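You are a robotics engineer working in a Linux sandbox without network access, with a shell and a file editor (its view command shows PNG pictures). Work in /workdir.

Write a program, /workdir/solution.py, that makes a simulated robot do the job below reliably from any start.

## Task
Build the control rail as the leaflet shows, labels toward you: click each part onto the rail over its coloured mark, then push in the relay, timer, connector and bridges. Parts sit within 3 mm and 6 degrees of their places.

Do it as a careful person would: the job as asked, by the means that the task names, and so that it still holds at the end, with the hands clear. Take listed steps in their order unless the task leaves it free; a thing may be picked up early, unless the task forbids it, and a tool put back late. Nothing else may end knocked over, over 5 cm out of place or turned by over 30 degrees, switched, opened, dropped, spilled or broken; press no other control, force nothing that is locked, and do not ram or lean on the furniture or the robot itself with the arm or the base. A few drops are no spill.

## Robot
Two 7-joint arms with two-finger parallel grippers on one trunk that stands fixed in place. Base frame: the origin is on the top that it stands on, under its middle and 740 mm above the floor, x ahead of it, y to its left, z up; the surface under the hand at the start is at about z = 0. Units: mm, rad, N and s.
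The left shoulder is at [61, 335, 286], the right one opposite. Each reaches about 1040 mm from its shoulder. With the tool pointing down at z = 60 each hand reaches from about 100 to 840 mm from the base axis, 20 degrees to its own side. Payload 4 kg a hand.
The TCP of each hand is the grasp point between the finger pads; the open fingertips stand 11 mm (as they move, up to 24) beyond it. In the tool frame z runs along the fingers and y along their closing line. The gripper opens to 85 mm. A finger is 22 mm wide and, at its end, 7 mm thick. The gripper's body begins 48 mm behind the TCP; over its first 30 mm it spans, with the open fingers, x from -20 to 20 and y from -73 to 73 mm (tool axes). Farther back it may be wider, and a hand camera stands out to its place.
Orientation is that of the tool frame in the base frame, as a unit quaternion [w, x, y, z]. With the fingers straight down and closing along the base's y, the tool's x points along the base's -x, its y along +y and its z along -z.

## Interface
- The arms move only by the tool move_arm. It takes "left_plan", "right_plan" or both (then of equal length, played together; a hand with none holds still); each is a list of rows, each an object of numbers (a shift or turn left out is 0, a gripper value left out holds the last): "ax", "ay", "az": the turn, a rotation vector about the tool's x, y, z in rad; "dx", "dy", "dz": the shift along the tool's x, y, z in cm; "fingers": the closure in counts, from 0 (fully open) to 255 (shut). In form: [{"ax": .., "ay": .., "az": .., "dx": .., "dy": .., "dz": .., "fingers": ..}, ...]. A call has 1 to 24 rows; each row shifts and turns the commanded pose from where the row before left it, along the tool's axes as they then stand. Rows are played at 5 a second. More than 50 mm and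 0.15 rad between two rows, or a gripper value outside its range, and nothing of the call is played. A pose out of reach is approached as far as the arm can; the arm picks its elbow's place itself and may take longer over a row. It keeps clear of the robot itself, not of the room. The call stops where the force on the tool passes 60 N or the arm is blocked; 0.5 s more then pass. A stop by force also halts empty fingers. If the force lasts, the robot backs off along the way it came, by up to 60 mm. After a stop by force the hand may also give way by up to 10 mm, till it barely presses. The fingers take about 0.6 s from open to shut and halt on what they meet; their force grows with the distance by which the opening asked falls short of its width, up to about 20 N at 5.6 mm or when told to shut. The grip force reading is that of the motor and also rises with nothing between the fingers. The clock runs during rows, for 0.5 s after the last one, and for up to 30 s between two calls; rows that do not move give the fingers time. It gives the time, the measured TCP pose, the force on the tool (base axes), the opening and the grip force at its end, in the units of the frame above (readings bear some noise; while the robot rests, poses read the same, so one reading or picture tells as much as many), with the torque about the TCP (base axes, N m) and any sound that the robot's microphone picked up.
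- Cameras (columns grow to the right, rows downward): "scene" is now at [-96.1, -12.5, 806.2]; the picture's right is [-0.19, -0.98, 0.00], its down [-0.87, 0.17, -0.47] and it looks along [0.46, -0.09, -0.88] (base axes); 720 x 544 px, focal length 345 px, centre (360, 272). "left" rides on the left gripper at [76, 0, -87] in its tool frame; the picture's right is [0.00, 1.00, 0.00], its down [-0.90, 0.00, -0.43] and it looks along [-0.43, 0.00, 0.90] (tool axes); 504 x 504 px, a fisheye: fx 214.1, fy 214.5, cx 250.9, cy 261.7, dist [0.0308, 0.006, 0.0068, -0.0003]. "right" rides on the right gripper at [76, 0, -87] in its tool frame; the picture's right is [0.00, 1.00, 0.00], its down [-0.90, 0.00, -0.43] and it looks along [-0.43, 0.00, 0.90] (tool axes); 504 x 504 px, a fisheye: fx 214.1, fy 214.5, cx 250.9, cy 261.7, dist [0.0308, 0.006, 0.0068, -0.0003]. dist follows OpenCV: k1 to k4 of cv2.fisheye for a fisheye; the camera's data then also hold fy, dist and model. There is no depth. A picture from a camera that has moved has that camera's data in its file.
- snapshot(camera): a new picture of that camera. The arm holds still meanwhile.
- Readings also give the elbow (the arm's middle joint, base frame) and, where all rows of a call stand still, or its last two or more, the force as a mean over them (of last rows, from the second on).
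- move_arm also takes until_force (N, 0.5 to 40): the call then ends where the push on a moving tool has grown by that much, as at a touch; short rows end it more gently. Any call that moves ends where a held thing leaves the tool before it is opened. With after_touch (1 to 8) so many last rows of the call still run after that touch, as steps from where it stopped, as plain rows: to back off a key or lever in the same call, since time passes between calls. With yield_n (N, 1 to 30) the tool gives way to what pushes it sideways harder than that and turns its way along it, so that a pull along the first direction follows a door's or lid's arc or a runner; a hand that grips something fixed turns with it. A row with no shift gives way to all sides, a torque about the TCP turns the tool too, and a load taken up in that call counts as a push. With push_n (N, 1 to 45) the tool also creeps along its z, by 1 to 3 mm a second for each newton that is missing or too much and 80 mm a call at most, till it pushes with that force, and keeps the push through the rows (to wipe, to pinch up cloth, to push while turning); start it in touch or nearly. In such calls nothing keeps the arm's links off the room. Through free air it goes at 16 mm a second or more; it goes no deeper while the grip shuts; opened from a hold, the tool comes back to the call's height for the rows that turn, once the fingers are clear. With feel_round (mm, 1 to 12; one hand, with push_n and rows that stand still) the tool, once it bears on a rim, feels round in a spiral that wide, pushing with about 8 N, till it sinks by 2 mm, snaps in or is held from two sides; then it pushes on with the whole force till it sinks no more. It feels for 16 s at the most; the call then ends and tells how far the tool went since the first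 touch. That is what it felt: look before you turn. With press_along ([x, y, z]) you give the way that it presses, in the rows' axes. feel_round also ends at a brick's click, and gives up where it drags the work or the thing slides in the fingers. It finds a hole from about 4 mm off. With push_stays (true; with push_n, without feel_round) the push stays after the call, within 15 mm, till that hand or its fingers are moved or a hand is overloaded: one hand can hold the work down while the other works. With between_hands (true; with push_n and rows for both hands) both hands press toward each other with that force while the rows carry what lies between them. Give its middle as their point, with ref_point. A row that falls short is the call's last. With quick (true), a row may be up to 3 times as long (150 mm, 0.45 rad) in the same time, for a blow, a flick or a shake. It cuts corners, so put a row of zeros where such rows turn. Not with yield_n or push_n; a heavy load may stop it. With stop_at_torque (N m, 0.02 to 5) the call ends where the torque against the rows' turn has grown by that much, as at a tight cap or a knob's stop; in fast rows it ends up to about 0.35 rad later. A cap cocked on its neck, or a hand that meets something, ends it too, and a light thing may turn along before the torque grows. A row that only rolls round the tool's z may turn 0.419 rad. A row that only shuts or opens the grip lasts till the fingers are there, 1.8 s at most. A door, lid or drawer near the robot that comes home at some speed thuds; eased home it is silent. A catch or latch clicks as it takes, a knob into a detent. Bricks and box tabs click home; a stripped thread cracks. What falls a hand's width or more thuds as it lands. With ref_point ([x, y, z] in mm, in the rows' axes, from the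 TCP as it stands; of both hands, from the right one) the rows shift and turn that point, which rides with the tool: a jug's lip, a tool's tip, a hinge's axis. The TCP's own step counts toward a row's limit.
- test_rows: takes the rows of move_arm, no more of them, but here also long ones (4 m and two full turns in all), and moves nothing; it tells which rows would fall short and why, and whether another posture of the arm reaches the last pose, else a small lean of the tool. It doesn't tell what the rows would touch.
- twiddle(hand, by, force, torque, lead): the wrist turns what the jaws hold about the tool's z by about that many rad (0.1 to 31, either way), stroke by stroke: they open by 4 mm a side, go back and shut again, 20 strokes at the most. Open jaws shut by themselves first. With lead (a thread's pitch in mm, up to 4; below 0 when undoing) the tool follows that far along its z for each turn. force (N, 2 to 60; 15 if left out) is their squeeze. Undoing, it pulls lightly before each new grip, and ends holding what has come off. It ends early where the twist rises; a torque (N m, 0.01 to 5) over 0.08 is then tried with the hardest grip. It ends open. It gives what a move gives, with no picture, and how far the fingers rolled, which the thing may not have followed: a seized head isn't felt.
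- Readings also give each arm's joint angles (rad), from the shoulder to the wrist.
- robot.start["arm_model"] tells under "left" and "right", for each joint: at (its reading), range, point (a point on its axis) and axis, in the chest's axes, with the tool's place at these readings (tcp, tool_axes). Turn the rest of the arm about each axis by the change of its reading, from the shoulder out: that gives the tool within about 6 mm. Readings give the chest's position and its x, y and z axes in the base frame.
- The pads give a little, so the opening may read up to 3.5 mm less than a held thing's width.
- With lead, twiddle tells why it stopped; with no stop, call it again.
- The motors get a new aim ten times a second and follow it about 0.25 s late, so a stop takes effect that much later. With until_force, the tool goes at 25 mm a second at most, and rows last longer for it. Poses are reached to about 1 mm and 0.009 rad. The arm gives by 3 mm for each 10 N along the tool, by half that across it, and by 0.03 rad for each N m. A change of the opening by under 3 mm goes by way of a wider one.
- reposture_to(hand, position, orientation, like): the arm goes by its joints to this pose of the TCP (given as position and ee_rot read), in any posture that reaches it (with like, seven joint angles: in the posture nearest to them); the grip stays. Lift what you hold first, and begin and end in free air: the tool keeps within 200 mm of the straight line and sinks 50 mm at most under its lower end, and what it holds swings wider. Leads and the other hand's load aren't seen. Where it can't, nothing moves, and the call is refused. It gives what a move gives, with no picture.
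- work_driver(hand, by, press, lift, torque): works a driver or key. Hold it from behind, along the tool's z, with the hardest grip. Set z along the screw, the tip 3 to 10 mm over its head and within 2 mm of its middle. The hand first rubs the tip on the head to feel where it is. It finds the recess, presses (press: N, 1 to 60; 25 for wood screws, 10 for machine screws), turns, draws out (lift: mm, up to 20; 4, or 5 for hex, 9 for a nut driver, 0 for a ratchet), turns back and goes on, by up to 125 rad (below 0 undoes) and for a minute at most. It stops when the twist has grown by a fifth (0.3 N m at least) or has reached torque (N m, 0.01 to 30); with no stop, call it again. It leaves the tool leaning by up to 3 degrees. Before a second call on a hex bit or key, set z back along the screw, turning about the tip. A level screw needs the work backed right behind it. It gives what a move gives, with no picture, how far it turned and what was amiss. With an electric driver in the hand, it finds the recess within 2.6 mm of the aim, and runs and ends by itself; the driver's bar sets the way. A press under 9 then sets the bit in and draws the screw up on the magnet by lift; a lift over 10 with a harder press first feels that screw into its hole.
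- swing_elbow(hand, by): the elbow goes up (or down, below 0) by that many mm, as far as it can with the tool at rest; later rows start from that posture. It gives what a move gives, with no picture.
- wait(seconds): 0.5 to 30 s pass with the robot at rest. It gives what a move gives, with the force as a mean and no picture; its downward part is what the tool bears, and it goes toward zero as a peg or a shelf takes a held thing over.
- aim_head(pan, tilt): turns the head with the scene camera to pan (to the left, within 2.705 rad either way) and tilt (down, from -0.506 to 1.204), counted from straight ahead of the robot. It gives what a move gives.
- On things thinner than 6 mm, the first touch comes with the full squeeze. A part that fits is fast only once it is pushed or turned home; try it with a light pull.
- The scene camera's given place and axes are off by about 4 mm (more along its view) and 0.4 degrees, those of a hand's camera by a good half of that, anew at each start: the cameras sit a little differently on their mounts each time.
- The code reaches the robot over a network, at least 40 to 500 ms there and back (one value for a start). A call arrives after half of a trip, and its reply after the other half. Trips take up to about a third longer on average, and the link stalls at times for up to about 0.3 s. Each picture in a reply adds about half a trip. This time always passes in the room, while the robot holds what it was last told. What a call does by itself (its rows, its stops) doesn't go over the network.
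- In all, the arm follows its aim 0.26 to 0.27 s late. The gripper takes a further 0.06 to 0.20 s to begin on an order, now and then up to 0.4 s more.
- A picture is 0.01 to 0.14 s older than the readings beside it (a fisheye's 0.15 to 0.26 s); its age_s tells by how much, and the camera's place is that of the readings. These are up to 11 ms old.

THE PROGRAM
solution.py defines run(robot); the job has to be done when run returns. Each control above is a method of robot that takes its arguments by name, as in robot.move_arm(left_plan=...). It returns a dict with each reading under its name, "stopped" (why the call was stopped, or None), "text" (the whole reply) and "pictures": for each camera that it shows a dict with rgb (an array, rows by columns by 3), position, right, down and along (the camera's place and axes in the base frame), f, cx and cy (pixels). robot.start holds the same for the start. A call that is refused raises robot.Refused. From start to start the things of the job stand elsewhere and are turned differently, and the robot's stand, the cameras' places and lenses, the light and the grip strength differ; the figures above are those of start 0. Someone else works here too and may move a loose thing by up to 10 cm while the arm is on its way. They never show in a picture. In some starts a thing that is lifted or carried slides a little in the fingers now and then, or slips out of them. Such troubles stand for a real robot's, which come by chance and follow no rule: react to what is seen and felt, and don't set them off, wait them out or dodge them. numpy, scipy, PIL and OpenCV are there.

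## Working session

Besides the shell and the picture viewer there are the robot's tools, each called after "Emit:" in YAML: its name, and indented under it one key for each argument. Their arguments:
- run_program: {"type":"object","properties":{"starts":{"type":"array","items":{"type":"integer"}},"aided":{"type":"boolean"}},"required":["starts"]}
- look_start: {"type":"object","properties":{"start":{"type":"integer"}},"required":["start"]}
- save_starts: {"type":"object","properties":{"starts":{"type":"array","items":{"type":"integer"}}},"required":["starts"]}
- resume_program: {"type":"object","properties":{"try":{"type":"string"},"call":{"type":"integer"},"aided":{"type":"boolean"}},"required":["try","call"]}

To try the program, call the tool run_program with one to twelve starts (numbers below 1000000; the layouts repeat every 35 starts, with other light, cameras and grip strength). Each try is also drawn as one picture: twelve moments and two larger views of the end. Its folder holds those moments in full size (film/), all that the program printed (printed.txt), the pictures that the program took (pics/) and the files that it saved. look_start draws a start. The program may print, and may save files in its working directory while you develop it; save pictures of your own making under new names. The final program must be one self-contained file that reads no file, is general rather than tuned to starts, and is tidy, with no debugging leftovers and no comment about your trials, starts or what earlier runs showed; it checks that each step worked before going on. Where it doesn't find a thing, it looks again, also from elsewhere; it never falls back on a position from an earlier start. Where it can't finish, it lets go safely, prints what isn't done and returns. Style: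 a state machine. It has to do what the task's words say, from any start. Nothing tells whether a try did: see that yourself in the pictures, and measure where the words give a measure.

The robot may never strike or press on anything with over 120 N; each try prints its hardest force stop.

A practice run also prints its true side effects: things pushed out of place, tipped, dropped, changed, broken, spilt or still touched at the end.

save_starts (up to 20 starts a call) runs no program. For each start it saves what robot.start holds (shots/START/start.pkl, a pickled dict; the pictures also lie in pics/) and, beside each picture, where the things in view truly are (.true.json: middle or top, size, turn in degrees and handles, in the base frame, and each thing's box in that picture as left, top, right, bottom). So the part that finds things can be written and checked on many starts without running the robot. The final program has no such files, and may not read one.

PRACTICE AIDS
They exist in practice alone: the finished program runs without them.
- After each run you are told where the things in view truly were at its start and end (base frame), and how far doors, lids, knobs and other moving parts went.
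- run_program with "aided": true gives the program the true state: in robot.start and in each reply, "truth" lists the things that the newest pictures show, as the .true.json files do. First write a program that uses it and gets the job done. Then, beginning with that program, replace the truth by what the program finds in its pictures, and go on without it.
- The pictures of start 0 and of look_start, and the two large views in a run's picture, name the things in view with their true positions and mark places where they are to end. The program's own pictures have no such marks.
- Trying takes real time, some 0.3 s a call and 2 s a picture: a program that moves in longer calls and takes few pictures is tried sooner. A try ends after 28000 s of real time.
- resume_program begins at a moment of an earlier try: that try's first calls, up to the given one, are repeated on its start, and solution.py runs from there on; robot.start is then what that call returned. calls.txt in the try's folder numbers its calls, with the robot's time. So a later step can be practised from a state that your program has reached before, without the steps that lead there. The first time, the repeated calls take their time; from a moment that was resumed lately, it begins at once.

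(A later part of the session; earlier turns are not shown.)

View /workdir/v/end.png

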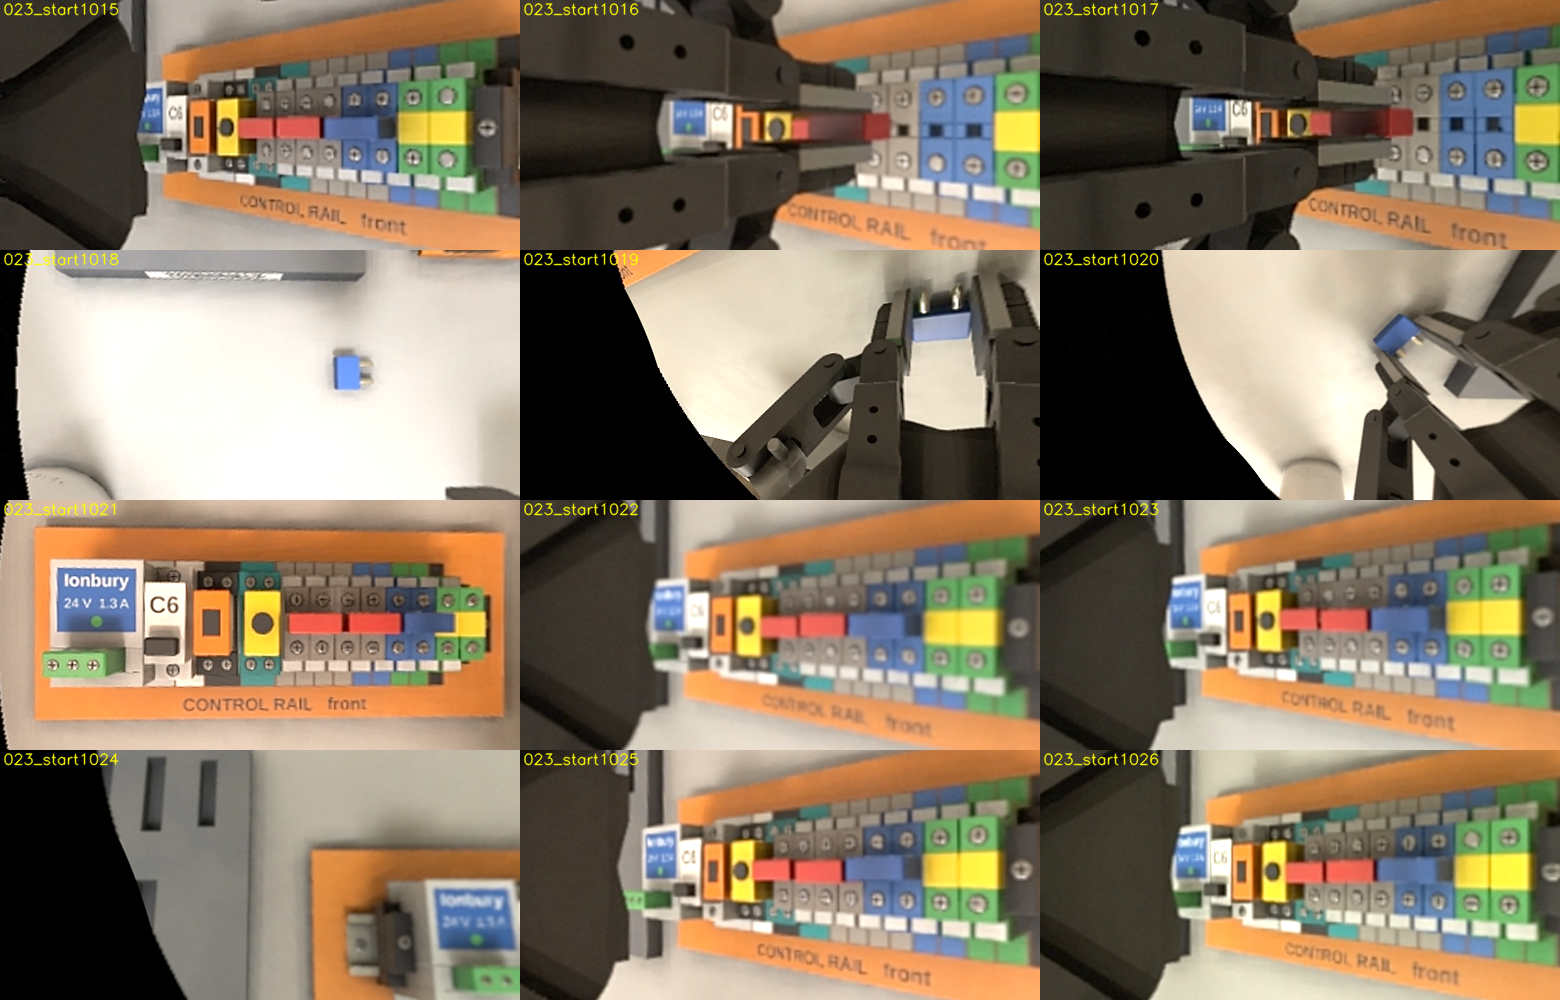

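Emit:
run_program:
  starts: [1027,1028,1029,1030,1031,1032,1033,1034,1035,1036,1037,1038]

```text
start 1027: the program ran to its end; ended at 1741 s after 1036 calls; force stops 0; side effects: none; picture: runs/024_start1027/film.png
truly, at the start (base frame, mm): red bridge middle [72.0, 191.0, 5.0], turned -77.0 degrees; red bridge middle [137.0, 270.0, 5.0], turned -162.0 degrees; blue bridge middle [337.0, 105.0, 5.0], turned 73.0 degrees; power supply middle [421.0, -102.0, 28.0], turned -9.0 degrees; circuit breaker middle [466.0, -364.0, 32.0], turned -3.0 degrees; black relay socket middle [139.0, -129.0, 14.0], turned -144.0 degrees; teal timer socket middle [217.0, -514.0, 14.0], turned -68.0 degrees; grey rail terminal middle [309.0, 419.0, 23.0], turned -53.0 degrees; grey rail terminal middle [99.0, 109.0, 23.0], turned 21.0 degrees; grey rail terminal middle [513.0, 177.0, 23.0], turned -17.0 degrees; grey rail terminal middle [169.0, 86.0, 23.0], turned -88.0 degrees; blue rail terminal middle [248.0, 359.0, 23.0], turned 131.0 degrees; blue rail terminal middle [533.0, 322.0, 23.0], turned -57.0 degrees; green rail terminal middle [199.0, -23.0, 23.0], turned -154.0 degrees; green rail terminal middle [152.0, 201.0, 23.0], turned 175.0 degrees; end stop middle [449.0, 22.0, 19.0], turned 134.0 degrees
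truly, at the end (base frame, mm): red bridge middle [310.0, -84.0, 62.0], turned 90.0 degrees; red bridge middle [309.0, -109.0, 62.0], turned 90.0 degrees; blue bridge middle [309.0, -134.0, 62.0], turned -90.0 degrees; power supply middle [310.0, 12.0, 42.0], turned -90.0 degrees; circuit breaker middle [310.0, -18.0, 45.0], turned -90.0 degrees; black relay socket middle [310.0, -38.0, 28.0], turned -90.0 degrees; teal timer socket middle [310.0, -61.0, 28.0], turned -90.0 degrees; grey rail terminal middle [310.0, -115.0, 37.0], turned -90.0 degrees; grey rail terminal middle [310.0, -78.0, 37.0], turned -90.0 degrees; grey rail terminal middle [310.0, -90.0, 37.0], turned -90.0 degrees; grey rail terminal middle [310.0, -103.0, 37.0], turned 90.0 degrees; blue rail terminal middle [310.0, -140.0, 37.0], turned -90.0 degrees; blue rail terminal middle [310.0, -128.0, 37.0], turned -90.0 degrees; green rail terminal middle [310.0, -152.0, 37.0], turned -90.0 degrees; green rail terminal middle [310.0, -165.0, 37.0], turned 90.0 degrees; end stop middle [310.0, -176.0, 33.0], turned -90.0 degrees
Setback: the blue terminal has slid in the hand.
Setback: the green terminal has slid in the hand.
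Setback: the green terminal has slid in the hand.
Setback: the blue bridge has slid in the hand.
Setback: the blue bridge has slid in the hand.
The control rail is built.

start 1028: the program ran to its end; ended at 1388 s after 911 calls; force stops 0; side effects: none; picture: runs/024_start1028/film.png
truly, at the start (base frame, mm): red bridge middle [111.0, -22.0, 5.0], turned 171.0 degrees; red bridge middle [151.0, 29.0, 5.0], turned -123.0 degrees; blue bridge middle [195.0, 158.0, 5.0], turned 55.0 degrees; power supply middle [428.0, -72.0, 28.0], turned 76.0 degrees; circuit breaker middle [100.0, -191.0, 32.0], turned -126.0 degrees; black relay socket middle [505.0, -468.0, 14.0], turned 123.0 degrees; teal timer socket middle [481.0, -399.0, 14.0], turned -36.0 degrees; grey rail terminal middle [408.0, 290.0, 27.0], turned -90.0 degrees; grey rail terminal middle [148.0, 218.0, 23.0], turned -89.0 degrees; grey rail terminal middle [174.0, 367.0, 23.0], turned -20.0 degrees; grey rail terminal middle [345.0, 358.0, 23.0], turned -135.0 degrees; blue rail terminal middle [428.0, 51.0, 23.0], turned 125.0 degrees; blue rail terminal middle [601.0, 242.0, 23.0], turned -105.0 degrees; green rail terminal middle [132.0, 285.0, 23.0], turned 0.0 degrees; green rail terminal middle [495.0, 238.0, 23.0], turned 152.0 degrees; end stop middle [209.0, 86.0, 19.0], turned -95.0 degrees
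truly, at the end (base frame, mm): red bridge middle [309.0, -109.0, 62.0], turned 90.0 degrees; red bridge middle [309.0, -85.0, 62.0], turned 90.0 degrees; blue bridge middle [310.0, -134.0, 62.0], turned 90.0 degrees; power supply middle [310.0, 12.0, 42.0], turned -90.0 degrees; circuit breaker middle [310.0, -18.0, 45.0], turned -90.0 degrees; black relay socket middle [310.0, -38.0, 28.0], turned 90.0 degrees; teal timer socket middle [310.0, -60.0, 28.0], turned -90.0 degrees; grey rail terminal middle [310.0, -78.0, 37.0], turned -89.0 degrees; grey rail terminal middle [310.0, -103.0, 37.0], turned -90.0 degrees; grey rail terminal middle [310.0, -115.0, 37.0], turned 90.0 degrees; grey rail terminal middle [310.0, -90.0, 37.0], turned -90.0 degrees; blue rail terminal middle [310.0, -140.0, 37.0], turned 90.0 degrees; blue rail terminal middle [310.0, -127.0, 37.0], turned -90.0 degrees; green rail terminal middle [310.0, -165.0, 37.0], turned -90.0 degrees; green rail terminal middle [310.0, -152.0, 37.0], turned 90.0 degrees; end stop middle [310.0, -176.0, 33.0], turned -90.0 degrees
Setback: the right arm finds no way to [132. 285. 112.].
The control rail is built.

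start 1029: the program ran to its end; ended at 1680 s after 923 calls; force stops 0; side effects: none; picture: runs/024_start1029/film.png
truly, at the start (base frame, mm): red bridge middle [500.0, 418.0, 5.0], turned 85.0 degrees; red bridge middle [487.0, 306.0, 5.0], turned 95.0 degrees; blue bridge middle [183.0, 476.0, 5.0], turned -40.0 degrees; power supply middle [98.0, -87.0, 28.0], turned 14.0 degrees; circuit breaker middle [493.0, -318.0, 32.0], turned -28.0 degrees; black relay socket middle [409.0, 84.0, 14.0], turned 19.0 degrees; teal timer socket middle [435.0, -49.0, 14.0], turned 68.0 degrees; grey rail terminal middle [389.0, 509.0, 23.0], turned -153.0 degrees; grey rail terminal middle [179.0, 13.0, 23.0], turned 138.0 degrees; grey rail terminal middle [560.0, 298.0, 23.0], turned -10.0 degrees; grey rail terminal middle [150.0, 184.0, 23.0], turned 104.0 degrees; blue rail terminal middle [618.0, 381.0, 23.0], turned 133.0 degrees; blue rail terminal middle [351.0, 206.0, 23.0], turned -95.0 degrees; green rail terminal middle [385.0, 444.0, 23.0], turned -136.0 degrees; green rail terminal middle [326.0, 513.0, 23.0], turned 108.0 degrees; end stop middle [167.0, 379.0, 19.0], turned 59.0 degrees
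truly, at the end (base frame, mm): red bridge middle [310.0, 16.0, 62.0], turned 90.0 degrees; red bridge middle [310.0, -9.0, 62.0], turned 90.0 degrees; blue bridge middle [309.0, -34.0, 62.0], turned 90.0 degrees; power supply middle [310.0, 112.0, 42.0], turned -90.0 degrees; circuit breaker middle [310.0, 82.0, 45.0], turned -90.0 degrees; black relay socket middle [310.0, 62.0, 28.0], turned 90.0 degrees; teal timer socket middle [310.0, 40.0, 28.0], turned 89.0 degrees; grey rail terminal middle [310.0, -3.0, 37.0], turned 90.0 degrees; grey rail terminal middle [310.0, 10.0, 37.0], turned 90.0 degrees; grey rail terminal middle [310.0, 22.0, 37.0], turned -90.0 degrees; grey rail terminal middle [310.0, -15.0, 37.0], turned 90.0 degrees; blue rail terminal middle [310.0, -40.0, 37.0], turned 90.0 degrees; blue rail terminal middle [310.0, -27.0, 37.0], turned -90.0 degrees; green rail terminal middle [310.0, -52.0, 37.0], turned 90.0 degrees; green rail terminal middle [310.0, -65.0, 37.0], turned -90.0 degrees; end stop middle [310.0, -76.0, 33.0], turned 90.0 degrees
The control rail is built.

start 1030: the program ran to its end; ended at 1477 s after 965 calls; force stops 0; side effects: none; picture: runs/024_start1030/film.png
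truly, at the start (base frame, mm): red bridge middle [236.0, 377.0, 5.0], turned -118.0 degrees; red bridge middle [487.0, 181.0, 5.0], turned 124.0 degrees; blue bridge middle [588.0, 256.0, 5.0], turned -52.0 degrees; power supply middle [413.0, -118.0, 28.0], turned 10.0 degrees; circuit breaker middle [423.0, -502.0, 32.0], turned 160.0 degrees; black relay socket middle [319.0, -526.0, 14.0], turned -73.0 degrees; teal timer socket middle [188.0, -172.0, 14.0], turned -58.0 degrees; grey rail terminal middle [191.0, 98.0, 23.0], turned -106.0 degrees; grey rail terminal middle [119.0, 218.0, 23.0], turned -41.0 degrees; grey rail terminal middle [47.0, 74.0, 23.0], turned -169.0 degrees; grey rail terminal middle [322.0, 182.0, 27.0], turned -90.0 degrees; blue rail terminal middle [190.0, 306.0, 23.0], turned -66.0 degrees; blue rail terminal middle [322.0, 290.0, 27.0], turned -90.0 degrees; green rail terminal middle [423.0, 52.0, 23.0], turned -139.0 degrees; green rail terminal middle [404.0, 388.0, 23.0], turned 115.0 degrees; end stop middle [146.0, 40.0, 19.0], turned 149.0 degrees
truly, at the end (base frame, mm): red bridge middle [310.0, -109.0, 62.0], turned -90.0 degrees; red bridge middle [310.0, -84.0, 62.0], turned 90.0 degrees; blue bridge middle [311.0, -134.0, 62.0], turned 90.0 degrees; power supply middle [310.0, 12.0, 42.0], turned -90.0 degrees; circuit breaker middle [310.0, -18.0, 45.0], turned -90.0 degrees; black relay socket middle [310.0, -38.0, 28.0], turned -90.0 degrees; teal timer socket middle [310.0, -60.0, 28.0], turned -90.0 degrees; grey rail terminal middle [310.0, -90.0, 37.0], turned -90.0 degrees; grey rail terminal middle [310.0, -103.0, 37.0], turned -90.0 degrees; grey rail terminal middle [310.0, -115.0, 37.0], turned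 -90.0 degrees; grey rail terminal middle [310.0, -78.0, 37.0], turned -90.0 degrees; blue rail terminal middle [310.0, -140.0, 37.0], turned -90.0 degrees; blue rail terminal middle [310.0, -128.0, 37.0], turned -90.0 degrees; green rail terminal middle [310.0, -165.0, 37.0], turned -90.0 degrees; green rail terminal middle [310.0, -152.0, 37.0], turned 90.0 degrees; end stop middle [310.0, -176.0, 33.0], turned 90.0 degrees
Setback: the blue terminal has slid in the hand.
Setback: the left arm finds no way to [ 140. -254.  110.].
Setback: the fingers closed to 0 mm on the red bridge.
The control rail is built.

start 1031: the program ran to its end; ended at 1431 s after 852 calls; force stops 0; side effects: none; picture: runs/024_start1031/film.png
truly, at the start (base frame, mm): red bridge middle [554.0, 269.0, 5.0], turned -154.0 degrees; red bridge middle [128.0, 108.0, 5.0], turned -119.0 degrees; blue bridge middle [437.0, 106.0, 5.0], turned 35.0 degrees; power supply middle [424.0, -100.0, 28.0], turned 119.0 degrees; circuit breaker middle [278.0, -511.0, 32.0], turned -35.0 degrees; black relay socket middle [142.0, -274.0, 14.0], turned -169.0 degrees; teal timer socket middle [348.0, -468.0, 14.0], turned 120.0 degrees; grey rail terminal middle [290.0, 433.0, 23.0], turned 86.0 degrees; grey rail terminal middle [121.0, -10.0, 23.0], turned -50.0 degrees; grey rail terminal middle [545.0, 226.0, 23.0], turned -87.0 degrees; grey rail terminal middle [421.0, -8.0, 23.0], turned 57.0 degrees; blue rail terminal middle [385.0, 439.0, 23.0], turned -112.0 degrees; blue rail terminal middle [118.0, 179.0, 23.0], turned 38.0 degrees; green rail terminal middle [555.0, 403.0, 23.0], turned 38.0 degrees; green rail terminal middle [458.0, 166.0, 23.0], turned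 -175.0 degrees; end stop middle [207.0, 116.0, 19.0], turned 95.0 degrees
truly, at the end (base frame, mm): red bridge middle [310.0, -59.0, 62.0], turned 90.0 degrees; red bridge middle [310.0, -34.0, 62.0], turned 90.0 degrees; blue bridge middle [309.0, -84.0, 62.0], turned 90.0 degrees; power supply middle [310.0, 62.0, 42.0], turned -90.0 degrees; circuit breaker middle [310.0, 32.0, 45.0], turned -90.0 degrees; black relay socket middle [310.0, 12.0, 28.0], turned -90.0 degrees; teal timer socket middle [310.0, -10.0, 28.0], turned 90.0 degrees; grey rail terminal middle [310.0, -65.0, 37.0], turned -91.0 degrees; grey rail terminal middle [310.0, -53.0, 37.0], turned -90.0 degrees; grey rail terminal middle [310.0, -28.0, 37.0], turned -90.0 degrees; grey rail terminal middle [310.0, -40.0, 37.0], turned 90.0 degrees; blue rail terminal middle [310.0, -77.0, 37.0], turned 91.0 degrees; blue rail terminal middle [310.0, -90.0, 37.0], turned 90.0 degrees; green rail terminal middle [310.0, -115.0, 37.0], turned -90.0 degrees; green rail terminal middle [310.0, -102.0, 37.0], turned 90.0 degrees; end stop middle [310.0, -126.0, 33.0], turned 90.0 degrees
The control rail is built.

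start 1032: the program ran to its end; ended at 1978 s after 1202 calls; force stops 0; side effects: none; picture: runs/024_start1032/film.png
truly, at the start (base frame, mm): red bridge middle [465.0, 267.0, 5.0], turned 11.0 degrees; red bridge middle [165.0, -44.0, 5.0], turned -180.0 degrees; blue bridge middle [448.0, -16.0, 5.0], turned 111.0 degrees; power supply middle [452.0, -165.0, 28.0], turned -100.0 degrees; circuit breaker middle [255.0, -548.0, 32.0], turned 11.0 degrees; black relay socket middle [166.0, -194.0, 14.0], turned 153.0 degrees; teal timer socket middle [449.0, -485.0, 14.0], turned -18.0 degrees; grey rail terminal middle [92.0, 143.0, 23.0], turned -179.0 degrees; grey rail terminal middle [515.0, 249.0, 23.0], turned 133.0 degrees; grey rail terminal middle [153.0, 30.0, 23.0], turned -34.0 degrees; grey rail terminal middle [334.0, 327.0, 23.0], turned 97.0 degrees; blue rail terminal middle [180.0, 123.0, 23.0], turned -175.0 degrees; blue rail terminal middle [464.0, -91.0, 23.0], turned 16.0 degrees; green rail terminal middle [161.0, 279.0, 23.0], turned 63.0 degrees; green rail terminal middle [199.0, 349.0, 23.0], turned -169.0 degrees; end stop middle [477.0, 322.0, 19.0], turned 72.0 degrees
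truly, at the end (base frame, mm): red bridge middle [310.0, -109.0, 62.0], turned 90.0 degrees; red bridge middle [311.0, -84.0, 62.0], turned 90.0 degrees; blue bridge middle [310.0, -134.0, 62.0], turned -90.0 degrees; power supply middle [310.0, 12.0, 42.0], turned -90.0 degrees; circuit breaker middle [310.0, -18.0, 45.0], turned -90.0 degrees; black relay socket middle [310.0, -38.0, 28.0], turned -90.0 degrees; teal timer socket middle [310.0, -60.0, 28.0], turned -90.0 degrees; grey rail terminal middle [310.0, -103.0, 37.0], turned 90.0 degrees; grey rail terminal middle [310.0, -78.0, 37.0], turned 90.0 degrees; grey rail terminal middle [310.0, -90.0, 37.0], turned -89.0 degrees; grey rail terminal middle [310.0, -115.0, 37.0], turned 90.0 degrees; blue rail terminal middle [310.0, -140.0, 37.0], turned 90.0 degrees; blue rail terminal middle [310.0, -127.0, 37.0], turned 90.0 degrees; green rail terminal middle [310.0, -165.0, 37.0], turned 90.0 degrees; green rail terminal middle [310.0, -152.0, 37.0], turned 90.0 degrees; end stop middle [310.0, -176.0, 33.0], turned 90.0 degrees
Setback: the left hand was stopped on its way up: stopped in row 5 (left hand): the held thing left the tool; the commanded pose is now the measured one.
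Setback: the breaker has slid in the hand.
Setback: the right hand was stopped on its way up: stopped in row 5 (right hand): the held thing left the tool; the commanded pose is now the measured one.
Setback: the right arm was stopped: stopped (right hand): the held thing left the tool; the commanded pose is now the measured one.
Setback: the breaker is not where it was.
Setback: the breaker is not where it was.
Setback: the right hand was stopped on its way up: stopped in row 5 (right hand): the held thing left the tool; the commanded pose is now the measured one.
Setback: the grey terminal has slid in the hand.
Setback: the right arm was stopped: stopped (right hand): the held thing left the tool; the commanded pose is now the measured one.
The control rail is built.

start 1033: the program ran to its end; ended at 1288 s after 882 calls; force stops 0; side effects: none; picture: runs/024_start1033/film.png
truly, at the start (base frame, mm): red bridge middle [436.0, 173.0, 5.0], turned 78.0 degrees; red bridge middle [165.0, 476.0, 5.0], turned 97.0 degrees; blue bridge middle [219.0, 323.0, 5.0], turned -180.0 degrees; power supply middle [435.0, 20.0, 28.0], turned 41.0 degrees; circuit breaker middle [196.0, -307.0, 32.0], turned -72.0 degrees; black relay socket middle [517.0, -274.0, 14.0], turned 135.0 degrees; teal timer socket middle [88.0, -130.0, 14.0], turned -166.0 degrees; grey rail terminal middle [313.0, 587.0, 23.0], turned -140.0 degrees; grey rail terminal middle [544.0, 365.0, 23.0], turned 106.0 degrees; grey rail terminal middle [511.0, 415.0, 23.0], turned 100.0 degrees; grey rail terminal middle [483.0, 513.0, 23.0], turned 2.0 degrees; blue rail terminal middle [402.0, 591.0, 23.0], turned -176.0 degrees; blue rail terminal middle [213.0,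 258.0, 23.0], turned 21.0 degrees; green rail terminal middle [455.0, 117.0, 23.0], turned 169.0 degrees; green rail terminal middle [233.0, 594.0, 23.0], turned -68.0 degrees; end stop middle [183.0, 190.0, 19.0], turned 56.0 degrees
truly, at the end (base frame, mm): red bridge middle [311.0, 116.0, 62.0], turned 90.0 degrees; red bridge middle [311.0, 91.0, 62.0], turned 90.0 degrees; blue bridge middle [310.0, 67.0, 62.0], turned 90.0 degrees; power supply middle [310.0, 212.0, 42.0], turned -90.0 degrees; circuit breaker middle [310.0, 182.0, 45.0], turned -90.0 degrees; black relay socket middle [310.0, 162.0, 28.0], turned 90.0 degrees; teal timer socket middle [310.0, 140.0, 28.0], turned -90.0 degrees; grey rail terminal middle [310.0, 85.0, 37.0], turned 90.0 degrees; grey rail terminal middle [310.0, 122.0, 37.0], turned 90.0 degrees; grey rail terminal middle [310.0, 110.0, 37.0], turned 90.0 degrees; grey rail terminal middle [310.0, 97.0, 37.0], turned -90.0 degrees; blue rail terminal middle [310.0, 73.0, 37.0], turned 90.0 degrees; blue rail terminal middle [310.0, 60.0, 37.0], turned -90.0 degrees; green rail terminal middle [310.0, 48.0, 37.0], turned 90.0 degrees; green rail terminal middle [310.0, 35.0, 37.0], turned 90.0 degrees; end stop middle [310.0, 24.0, 33.0], turned 90.0 degrees
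The control rail is built.

start 1034: the program ran to its end; ended at 1263 s after 870 calls; force stops 0; side effects: none; picture: runs/024_start1034/film.png
truly, at the start (base frame, mm): red bridge middle [197.0, -138.0, 5.0], turned 145.0 degrees; red bridge middle [215.0, -76.0, 5.0], turned -93.0 degrees; blue bridge middle [92.0, 170.0, 5.0], turned -127.0 degrees; power supply middle [479.0, -428.0, 28.0], turned 114.0 degrees; circuit breaker middle [464.0, -500.0, 32.0], turned -18.0 degrees; black relay socket middle [385.0, -450.0, 18.0], turned -90.0 degrees; teal timer socket middle [148.0, -307.0, 14.0], turned -154.0 degrees; grey rail terminal middle [456.0, 251.0, 23.0], turned -97.0 degrees; grey rail terminal middle [55.0, 99.0, 23.0], turned -138.0 degrees; grey rail terminal middle [145.0, 68.0, 23.0], turned -34.0 degrees; grey rail terminal middle [358.0, 331.0, 23.0], turned 59.0 degrees; blue rail terminal middle [134.0, -62.0, 23.0], turned 6.0 degrees; blue rail terminal middle [322.0, 190.0, 27.0], turned -90.0 degrees; green rail terminal middle [491.0, 133.0, 23.0], turned -14.0 degrees; green rail terminal middle [437.0, -62.0, 23.0], turned 127.0 degrees; end stop middle [168.0, -50.0, 19.0], turned -5.0 degrees
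truly, at the end (base frame, mm): red bridge middle [310.0, -184.0, 62.0], turned 90.0 degrees; red bridge middle [310.0, -209.0, 62.0], turned -90.0 degrees; blue bridge middle [310.0, -234.0, 62.0], turned 90.0 degrees; power supply middle [310.0, -88.0, 42.0], turned -90.0 degrees; circuit breaker middle [310.0, -118.0, 45.0], turned -90.0 degrees; black relay socket middle [310.0, -138.0, 28.0], turned -90.0 degrees; teal timer socket middle [310.0, -160.0, 28.0], turned 90.0 degrees; grey rail terminal middle [310.0, -178.0, 37.0], turned -90.0 degrees; grey rail terminal middle [310.0, -215.0, 37.0], turned -90.0 degrees; grey rail terminal middle [310.0, -203.0, 37.0], turned -90.0 degrees; grey rail terminal middle [310.0, -190.0, 37.0], turned -90.0 degrees; blue rail terminal middle [310.0, -228.0, 37.0], turned 90.0 degrees; blue rail terminal middle [310.0, -240.0, 37.0], turned -90.0 degrees; green rail terminal middle [310.0, -265.0, 37.0], turned -90.0 degrees; green rail terminal middle [310.0, -252.0, 37.0], turned 90.0 degrees; end stop middle [310.0, -276.0, 33.0], turned 90.0 degrees
Setback: the fingers closed to 0 mm on the red bridge.
The control rail is built.

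start 1035: the program ran to its end; ended at 1489 s after 999 calls; force stops 0; side effects: none; picture: runs/024_start1035/film.png
truly, at the start (base frame, mm): red bridge middle [261.0, 262.0, 5.0], turned -32.0 degrees; red bridge middle [445.0, 232.0, 5.0], turned 94.0 degrees; blue bridge middle [202.0, -26.0, 5.0], turned -32.0 degrees; power supply middle [347.0, -664.0, 28.0], turned 40.0 degrees; circuit breaker middle [422.0, -271.0, 32.0], turned 107.0 degrees; black relay socket middle [480.0, -468.0, 14.0], turned -70.0 degrees; teal timer socket middle [79.0, -460.0, 14.0], turned 92.0 degrees; grey rail terminal middle [148.0, 250.0, 23.0], turned -11.0 degrees; grey rail terminal middle [107.0, 168.0, 23.0], turned -86.0 degrees; grey rail terminal middle [515.0, 136.0, 23.0], turned -80.0 degrees; grey rail terminal middle [458.0, 283.0, 23.0], turned -61.0 degrees; blue rail terminal middle [510.0, 92.0, 23.0], turned -108.0 degrees; blue rail terminal middle [107.0, -12.0, 23.0], turned 88.0 degrees; green rail terminal middle [462.0, -181.0, 23.0], turned -134.0 degrees; green rail terminal middle [400.0, -95.0, 23.0], turned 160.0 degrees; end stop middle [127.0, 21.0, 19.0], turned -83.0 degrees
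truly, at the end (base frame, mm): red bridge middle [310.0, -184.0, 62.0], turned 90.0 degrees; red bridge middle [309.0, -210.0, 62.0], turned -90.0 degrees; blue bridge middle [310.0, -234.0, 62.0], turned 90.0 degrees; power supply middle [310.0, -89.0, 42.0], turned -90.0 degrees; circuit breaker middle [310.0, -118.0, 45.0], turned -90.0 degrees; black relay socket middle [309.0, -138.0, 28.0], turned -90.0 degrees; teal timer socket middle [310.0, -160.0, 28.0], turned 90.0 degrees; grey rail terminal middle [310.0, -215.0, 37.0], turned -90.0 degrees; grey rail terminal middle [310.0, -203.0, 37.0], turned -90.0 degrees; grey rail terminal middle [310.0, -178.0, 37.0], turned -90.0 degrees; grey rail terminal middle [310.0, -191.0, 37.0], turned -90.0 degrees; blue rail terminal middle [310.0, -228.0, 37.0], turned -90.0 degrees; blue rail terminal middle [309.0, -240.0, 37.0], turned 90.0 degrees; green rail terminal middle [309.0, -265.0, 37.0], turned -90.0 degrees; green rail terminal middle [309.0, -253.0, 37.0], turned 90.0 degrees; end stop middle [309.0, -276.0, 33.0], turned 90.0 degrees
Setback: the left arm was stopped: stopped (left hand): the held thing left the tool; the commanded pose is now the measured one.
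The control rail is built.

start 1036: the program ran to its end; ended at 2041 s after 1075 calls; force stops 0; side effects: none; picture: runs/024_start1036/film.png
truly, at the start (base frame, mm): red bridge middle [393.0, 391.0, 16.0], turned 180.0 degrees; red bridge middle [433.0, 156.0, 5.0], turned -129.0 degrees; blue bridge middle [242.0, 460.0, 5.0], turned -102.0 degrees; power supply middle [422.0, -67.0, 28.0], turned 75.0 degrees; circuit breaker middle [146.0, -268.0, 32.0], turned 136.0 degrees; black relay socket middle [160.0, -356.0, 14.0], turned -93.0 degrees; teal timer socket middle [385.0, -292.0, 18.0], turned -90.0 degrees; grey rail terminal middle [544.0, 276.0, 23.0], turned 100.0 degrees; grey rail terminal middle [159.0, 384.0, 23.0], turned 47.0 degrees; grey rail terminal middle [73.0, 141.0, 23.0], turned 34.0 degrees; grey rail terminal middle [322.0, 487.0, 23.0], turned 42.0 degrees; blue rail terminal middle [404.0, 93.0, 23.0], turned -174.0 degrees; blue rail terminal middle [139.0, 67.0, 23.0], turned -31.0 degrees; green rail terminal middle [590.0, 398.0, 23.0], turned -98.0 degrees; green rail terminal middle [422.0, 442.0, 23.0], turned 61.0 degrees; end stop middle [566.0, 318.0, 19.0], turned -87.0 degrees
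truly, at the end (base frame, mm): red bridge middle [309.0, -9.0, 62.0], turned -90.0 degrees; red bridge middle [310.0, 16.0, 62.0], turned 90.0 degrees; blue bridge middle [310.0, -33.0, 62.0], turned 90.0 degrees; power supply middle [310.0, 112.0, 42.0], turned -90.0 degrees; circuit breaker middle [310.0, 82.0, 45.0], turned -90.0 degrees; black relay socket middle [310.0, 62.0, 28.0], turned -90.0 degrees; teal timer socket middle [310.0, 39.0, 28.0], turned -90.0 degrees; grey rail terminal middle [310.0, 22.0, 37.0], turned 90.0 degrees; grey rail terminal middle [309.0, -15.0, 37.0], turned -90.0 degrees; grey rail terminal middle [309.0, 10.0, 37.0], turned -90.0 degrees; grey rail terminal middle [309.0, -3.0, 37.0], turned 90.0 degrees; blue rail terminal middle [309.0, -28.0, 37.0], turned 90.0 degrees; blue rail terminal middle [309.0, -40.0, 37.0], turned -90.0 degrees; green rail terminal middle [309.0, -52.0, 37.0], turned -90.0 degrees; green rail terminal middle [309.0, -65.0, 37.0], turned -90.0 degrees; end stop middle [309.0, -76.0, 33.0], turned -90.0 degrees
Setback: the black socket has slipped from the grip.
Setback: the grey terminal has slid in the hand.
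Setback: the relay has slid in the hand.
Setback: the right arm was stopped: stopped (right hand): the held thing left the tool; the commanded pose is now the measured one.
The control rail is built.

start 1037: the program ran to its end; ended at 1797 s after 905 calls; force stops 0; side effects: none; picture: runs/024_start1037/film.png
truly, at the start (base frame, mm): red bridge middle [215.0, -72.0, 5.0], turned -101.0 degrees; red bridge middle [239.0, 296.0, 5.0], turned -62.0 degrees; blue bridge middle [279.0, 253.0, 5.0], turned -81.0 degrees; power supply middle [393.0, -426.0, 32.0], turned -85.0 degrees; circuit breaker middle [222.0, -364.0, 32.0], turned -24.0 degrees; black relay socket middle [121.0, -468.0, 14.0], turned -36.0 degrees; teal timer socket middle [437.0, -221.0, 14.0], turned -78.0 degrees; grey rail terminal middle [539.0, 51.0, 23.0], turned 119.0 degrees; grey rail terminal middle [216.0, -8.0, 23.0], turned -172.0 degrees; grey rail terminal middle [158.0, -109.0, 23.0], turned 26.0 degrees; grey rail terminal middle [429.0, -158.0, 23.0], turned -161.0 degrees; blue rail terminal middle [73.0, 163.0, 23.0], turned 46.0 degrees; blue rail terminal middle [373.0, 326.0, 23.0], turned 150.0 degrees; green rail terminal middle [74.0, -69.0, 23.0], turned -117.0 degrees; green rail terminal middle [155.0, -198.0, 23.0], turned -26.0 degrees; end stop middle [396.0, 276.0, 19.0], turned 89.0 degrees
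truly, at the end (base frame, mm): red bridge middle [310.0, -184.0, 62.0], turned 90.0 degrees; red bridge middle [310.0, -209.0, 62.0], turned 90.0 degrees; blue bridge middle [310.0, -234.0, 62.0], turned 90.0 degrees; power supply middle [310.0, -88.0, 42.0], turned -90.0 degrees; circuit breaker middle [310.0, -118.0, 45.0], turned -90.0 degrees; black relay socket middle [310.0, -138.0, 28.0], turned -90.0 degrees; teal timer socket middle [310.0, -161.0, 28.0], turned -90.0 degrees; grey rail terminal middle [310.0, -215.0, 37.0], turned -89.0 degrees; grey rail terminal middle [310.0, -190.0, 37.0], turned -89.0 degrees; grey rail terminal middle [310.0, -178.0, 37.0], turned 90.0 degrees; grey rail terminal middle [310.0, -203.0, 37.0], turned -90.0 degrees; blue rail terminal middle [310.0, -240.0, 37.0], turned 90.0 degrees; blue rail terminal middle [310.0, -227.0, 37.0], turned 89.0 degrees; green rail terminal middle [310.0, -252.0, 37.0], turned -90.0 degrees; green rail terminal middle [310.0, -265.0, 37.0], turned -91.0 degrees; end stop middle [310.0, -276.0, 33.0], turned 89.0 degrees
The control rail is built.

start 1038: the program ran to its end; ended at 1548 s after 971 calls; force stops 0; side effects: none; picture: runs/024_start1038/film.png
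truly, at the start (base frame, mm): red bridge middle [312.0, 10.0, 12.0], turned 11.0 degrees; red bridge middle [424.0, -175.0, 5.0], turned 42.0 degrees; blue bridge middle [119.0, -141.0, 5.0], turned 66.0 degrees; power supply middle [110.0, -485.0, 28.0], turned 171.0 degrees; circuit breaker middle [523.0, -484.0, 32.0], turned -121.0 degrees; black relay socket middle [169.0, -428.0, 14.0], turned -177.0 degrees; teal timer socket middle [415.0, -284.0, 14.0], turned 24.0 degrees; grey rail terminal middle [359.0, 325.0, 23.0], turned 114.0 degrees; grey rail terminal middle [391.0, 6.0, 23.0], turned 103.0 degrees; grey rail terminal middle [75.0, 73.0, 23.0], turned 24.0 degrees; grey rail terminal middle [192.0, 128.0, 23.0], turned 23.0 degrees; blue rail terminal middle [102.0, 215.0, 23.0], turned 101.0 degrees; blue rail terminal middle [133.0, -58.0, 23.0], turned -166.0 degrees; green rail terminal middle [185.0, 251.0, 23.0], turned -135.0 degrees; green rail terminal middle [191.0, -104.0, 23.0], turned 96.0 degrees; end stop middle [544.0, 81.0, 19.0], turned -41.0 degrees
truly, at the end (base frame, mm): red bridge middle [310.0, -209.0, 62.0], turned 89.0 degrees; red bridge middle [309.0, -185.0, 62.0], turned 90.0 degrees; blue bridge middle [309.0, -234.0, 62.0], turned 90.0 degrees; power supply middle [310.0, -88.0, 42.0], turned -90.0 degrees; circuit breaker middle [310.0, -118.0, 45.0], turned -90.0 degrees; black relay socket middle [310.0, -138.0, 28.0], turned 90.0 degrees; teal timer socket middle [310.0, -160.0, 29.0], turned 90.0 degrees; grey rail terminal middle [310.0, -190.0, 37.0], turned 89.0 degrees; grey rail terminal middle [310.0, -178.0, 37.0], turned 90.0 degrees; grey rail terminal middle [310.0, -215.0, 37.0], turned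 -90.0 degrees; grey rail terminal middle [310.0, -203.0, 37.0], turned -90.0 degrees; blue rail terminal middle [310.0, -240.0, 37.0], turned 90.0 degrees; blue rail terminal middle [310.0, -228.0, 37.0], turned -90.0 degrees; green rail terminal middle [310.0, -265.0, 37.0], turned 90.0 degrees; green rail terminal middle [310.0, -252.0, 37.0], turned 89.0 degrees; end stop middle [310.0, -276.0, 33.0], turned 89.0 degrees
Setback: the relay has slid in the hand.
The control rail is built.
```

```bash
cd /workdir; cp solution.py final_v1.py; python dev/endsheet.py 024; head -5 runs/024_start1038/calls.txt | cut -c1-300; grep -n -i "heard\|snap\b\|pop" runs/024_start1038/calls.txt | cut -c1-200 | head -30
```

```text
1 4.0 s reposture_to
2 4.9 s move_arm
3 5.1 s snapshot
4 10.9 s reposture_to
5 11.8 s move_arm
```

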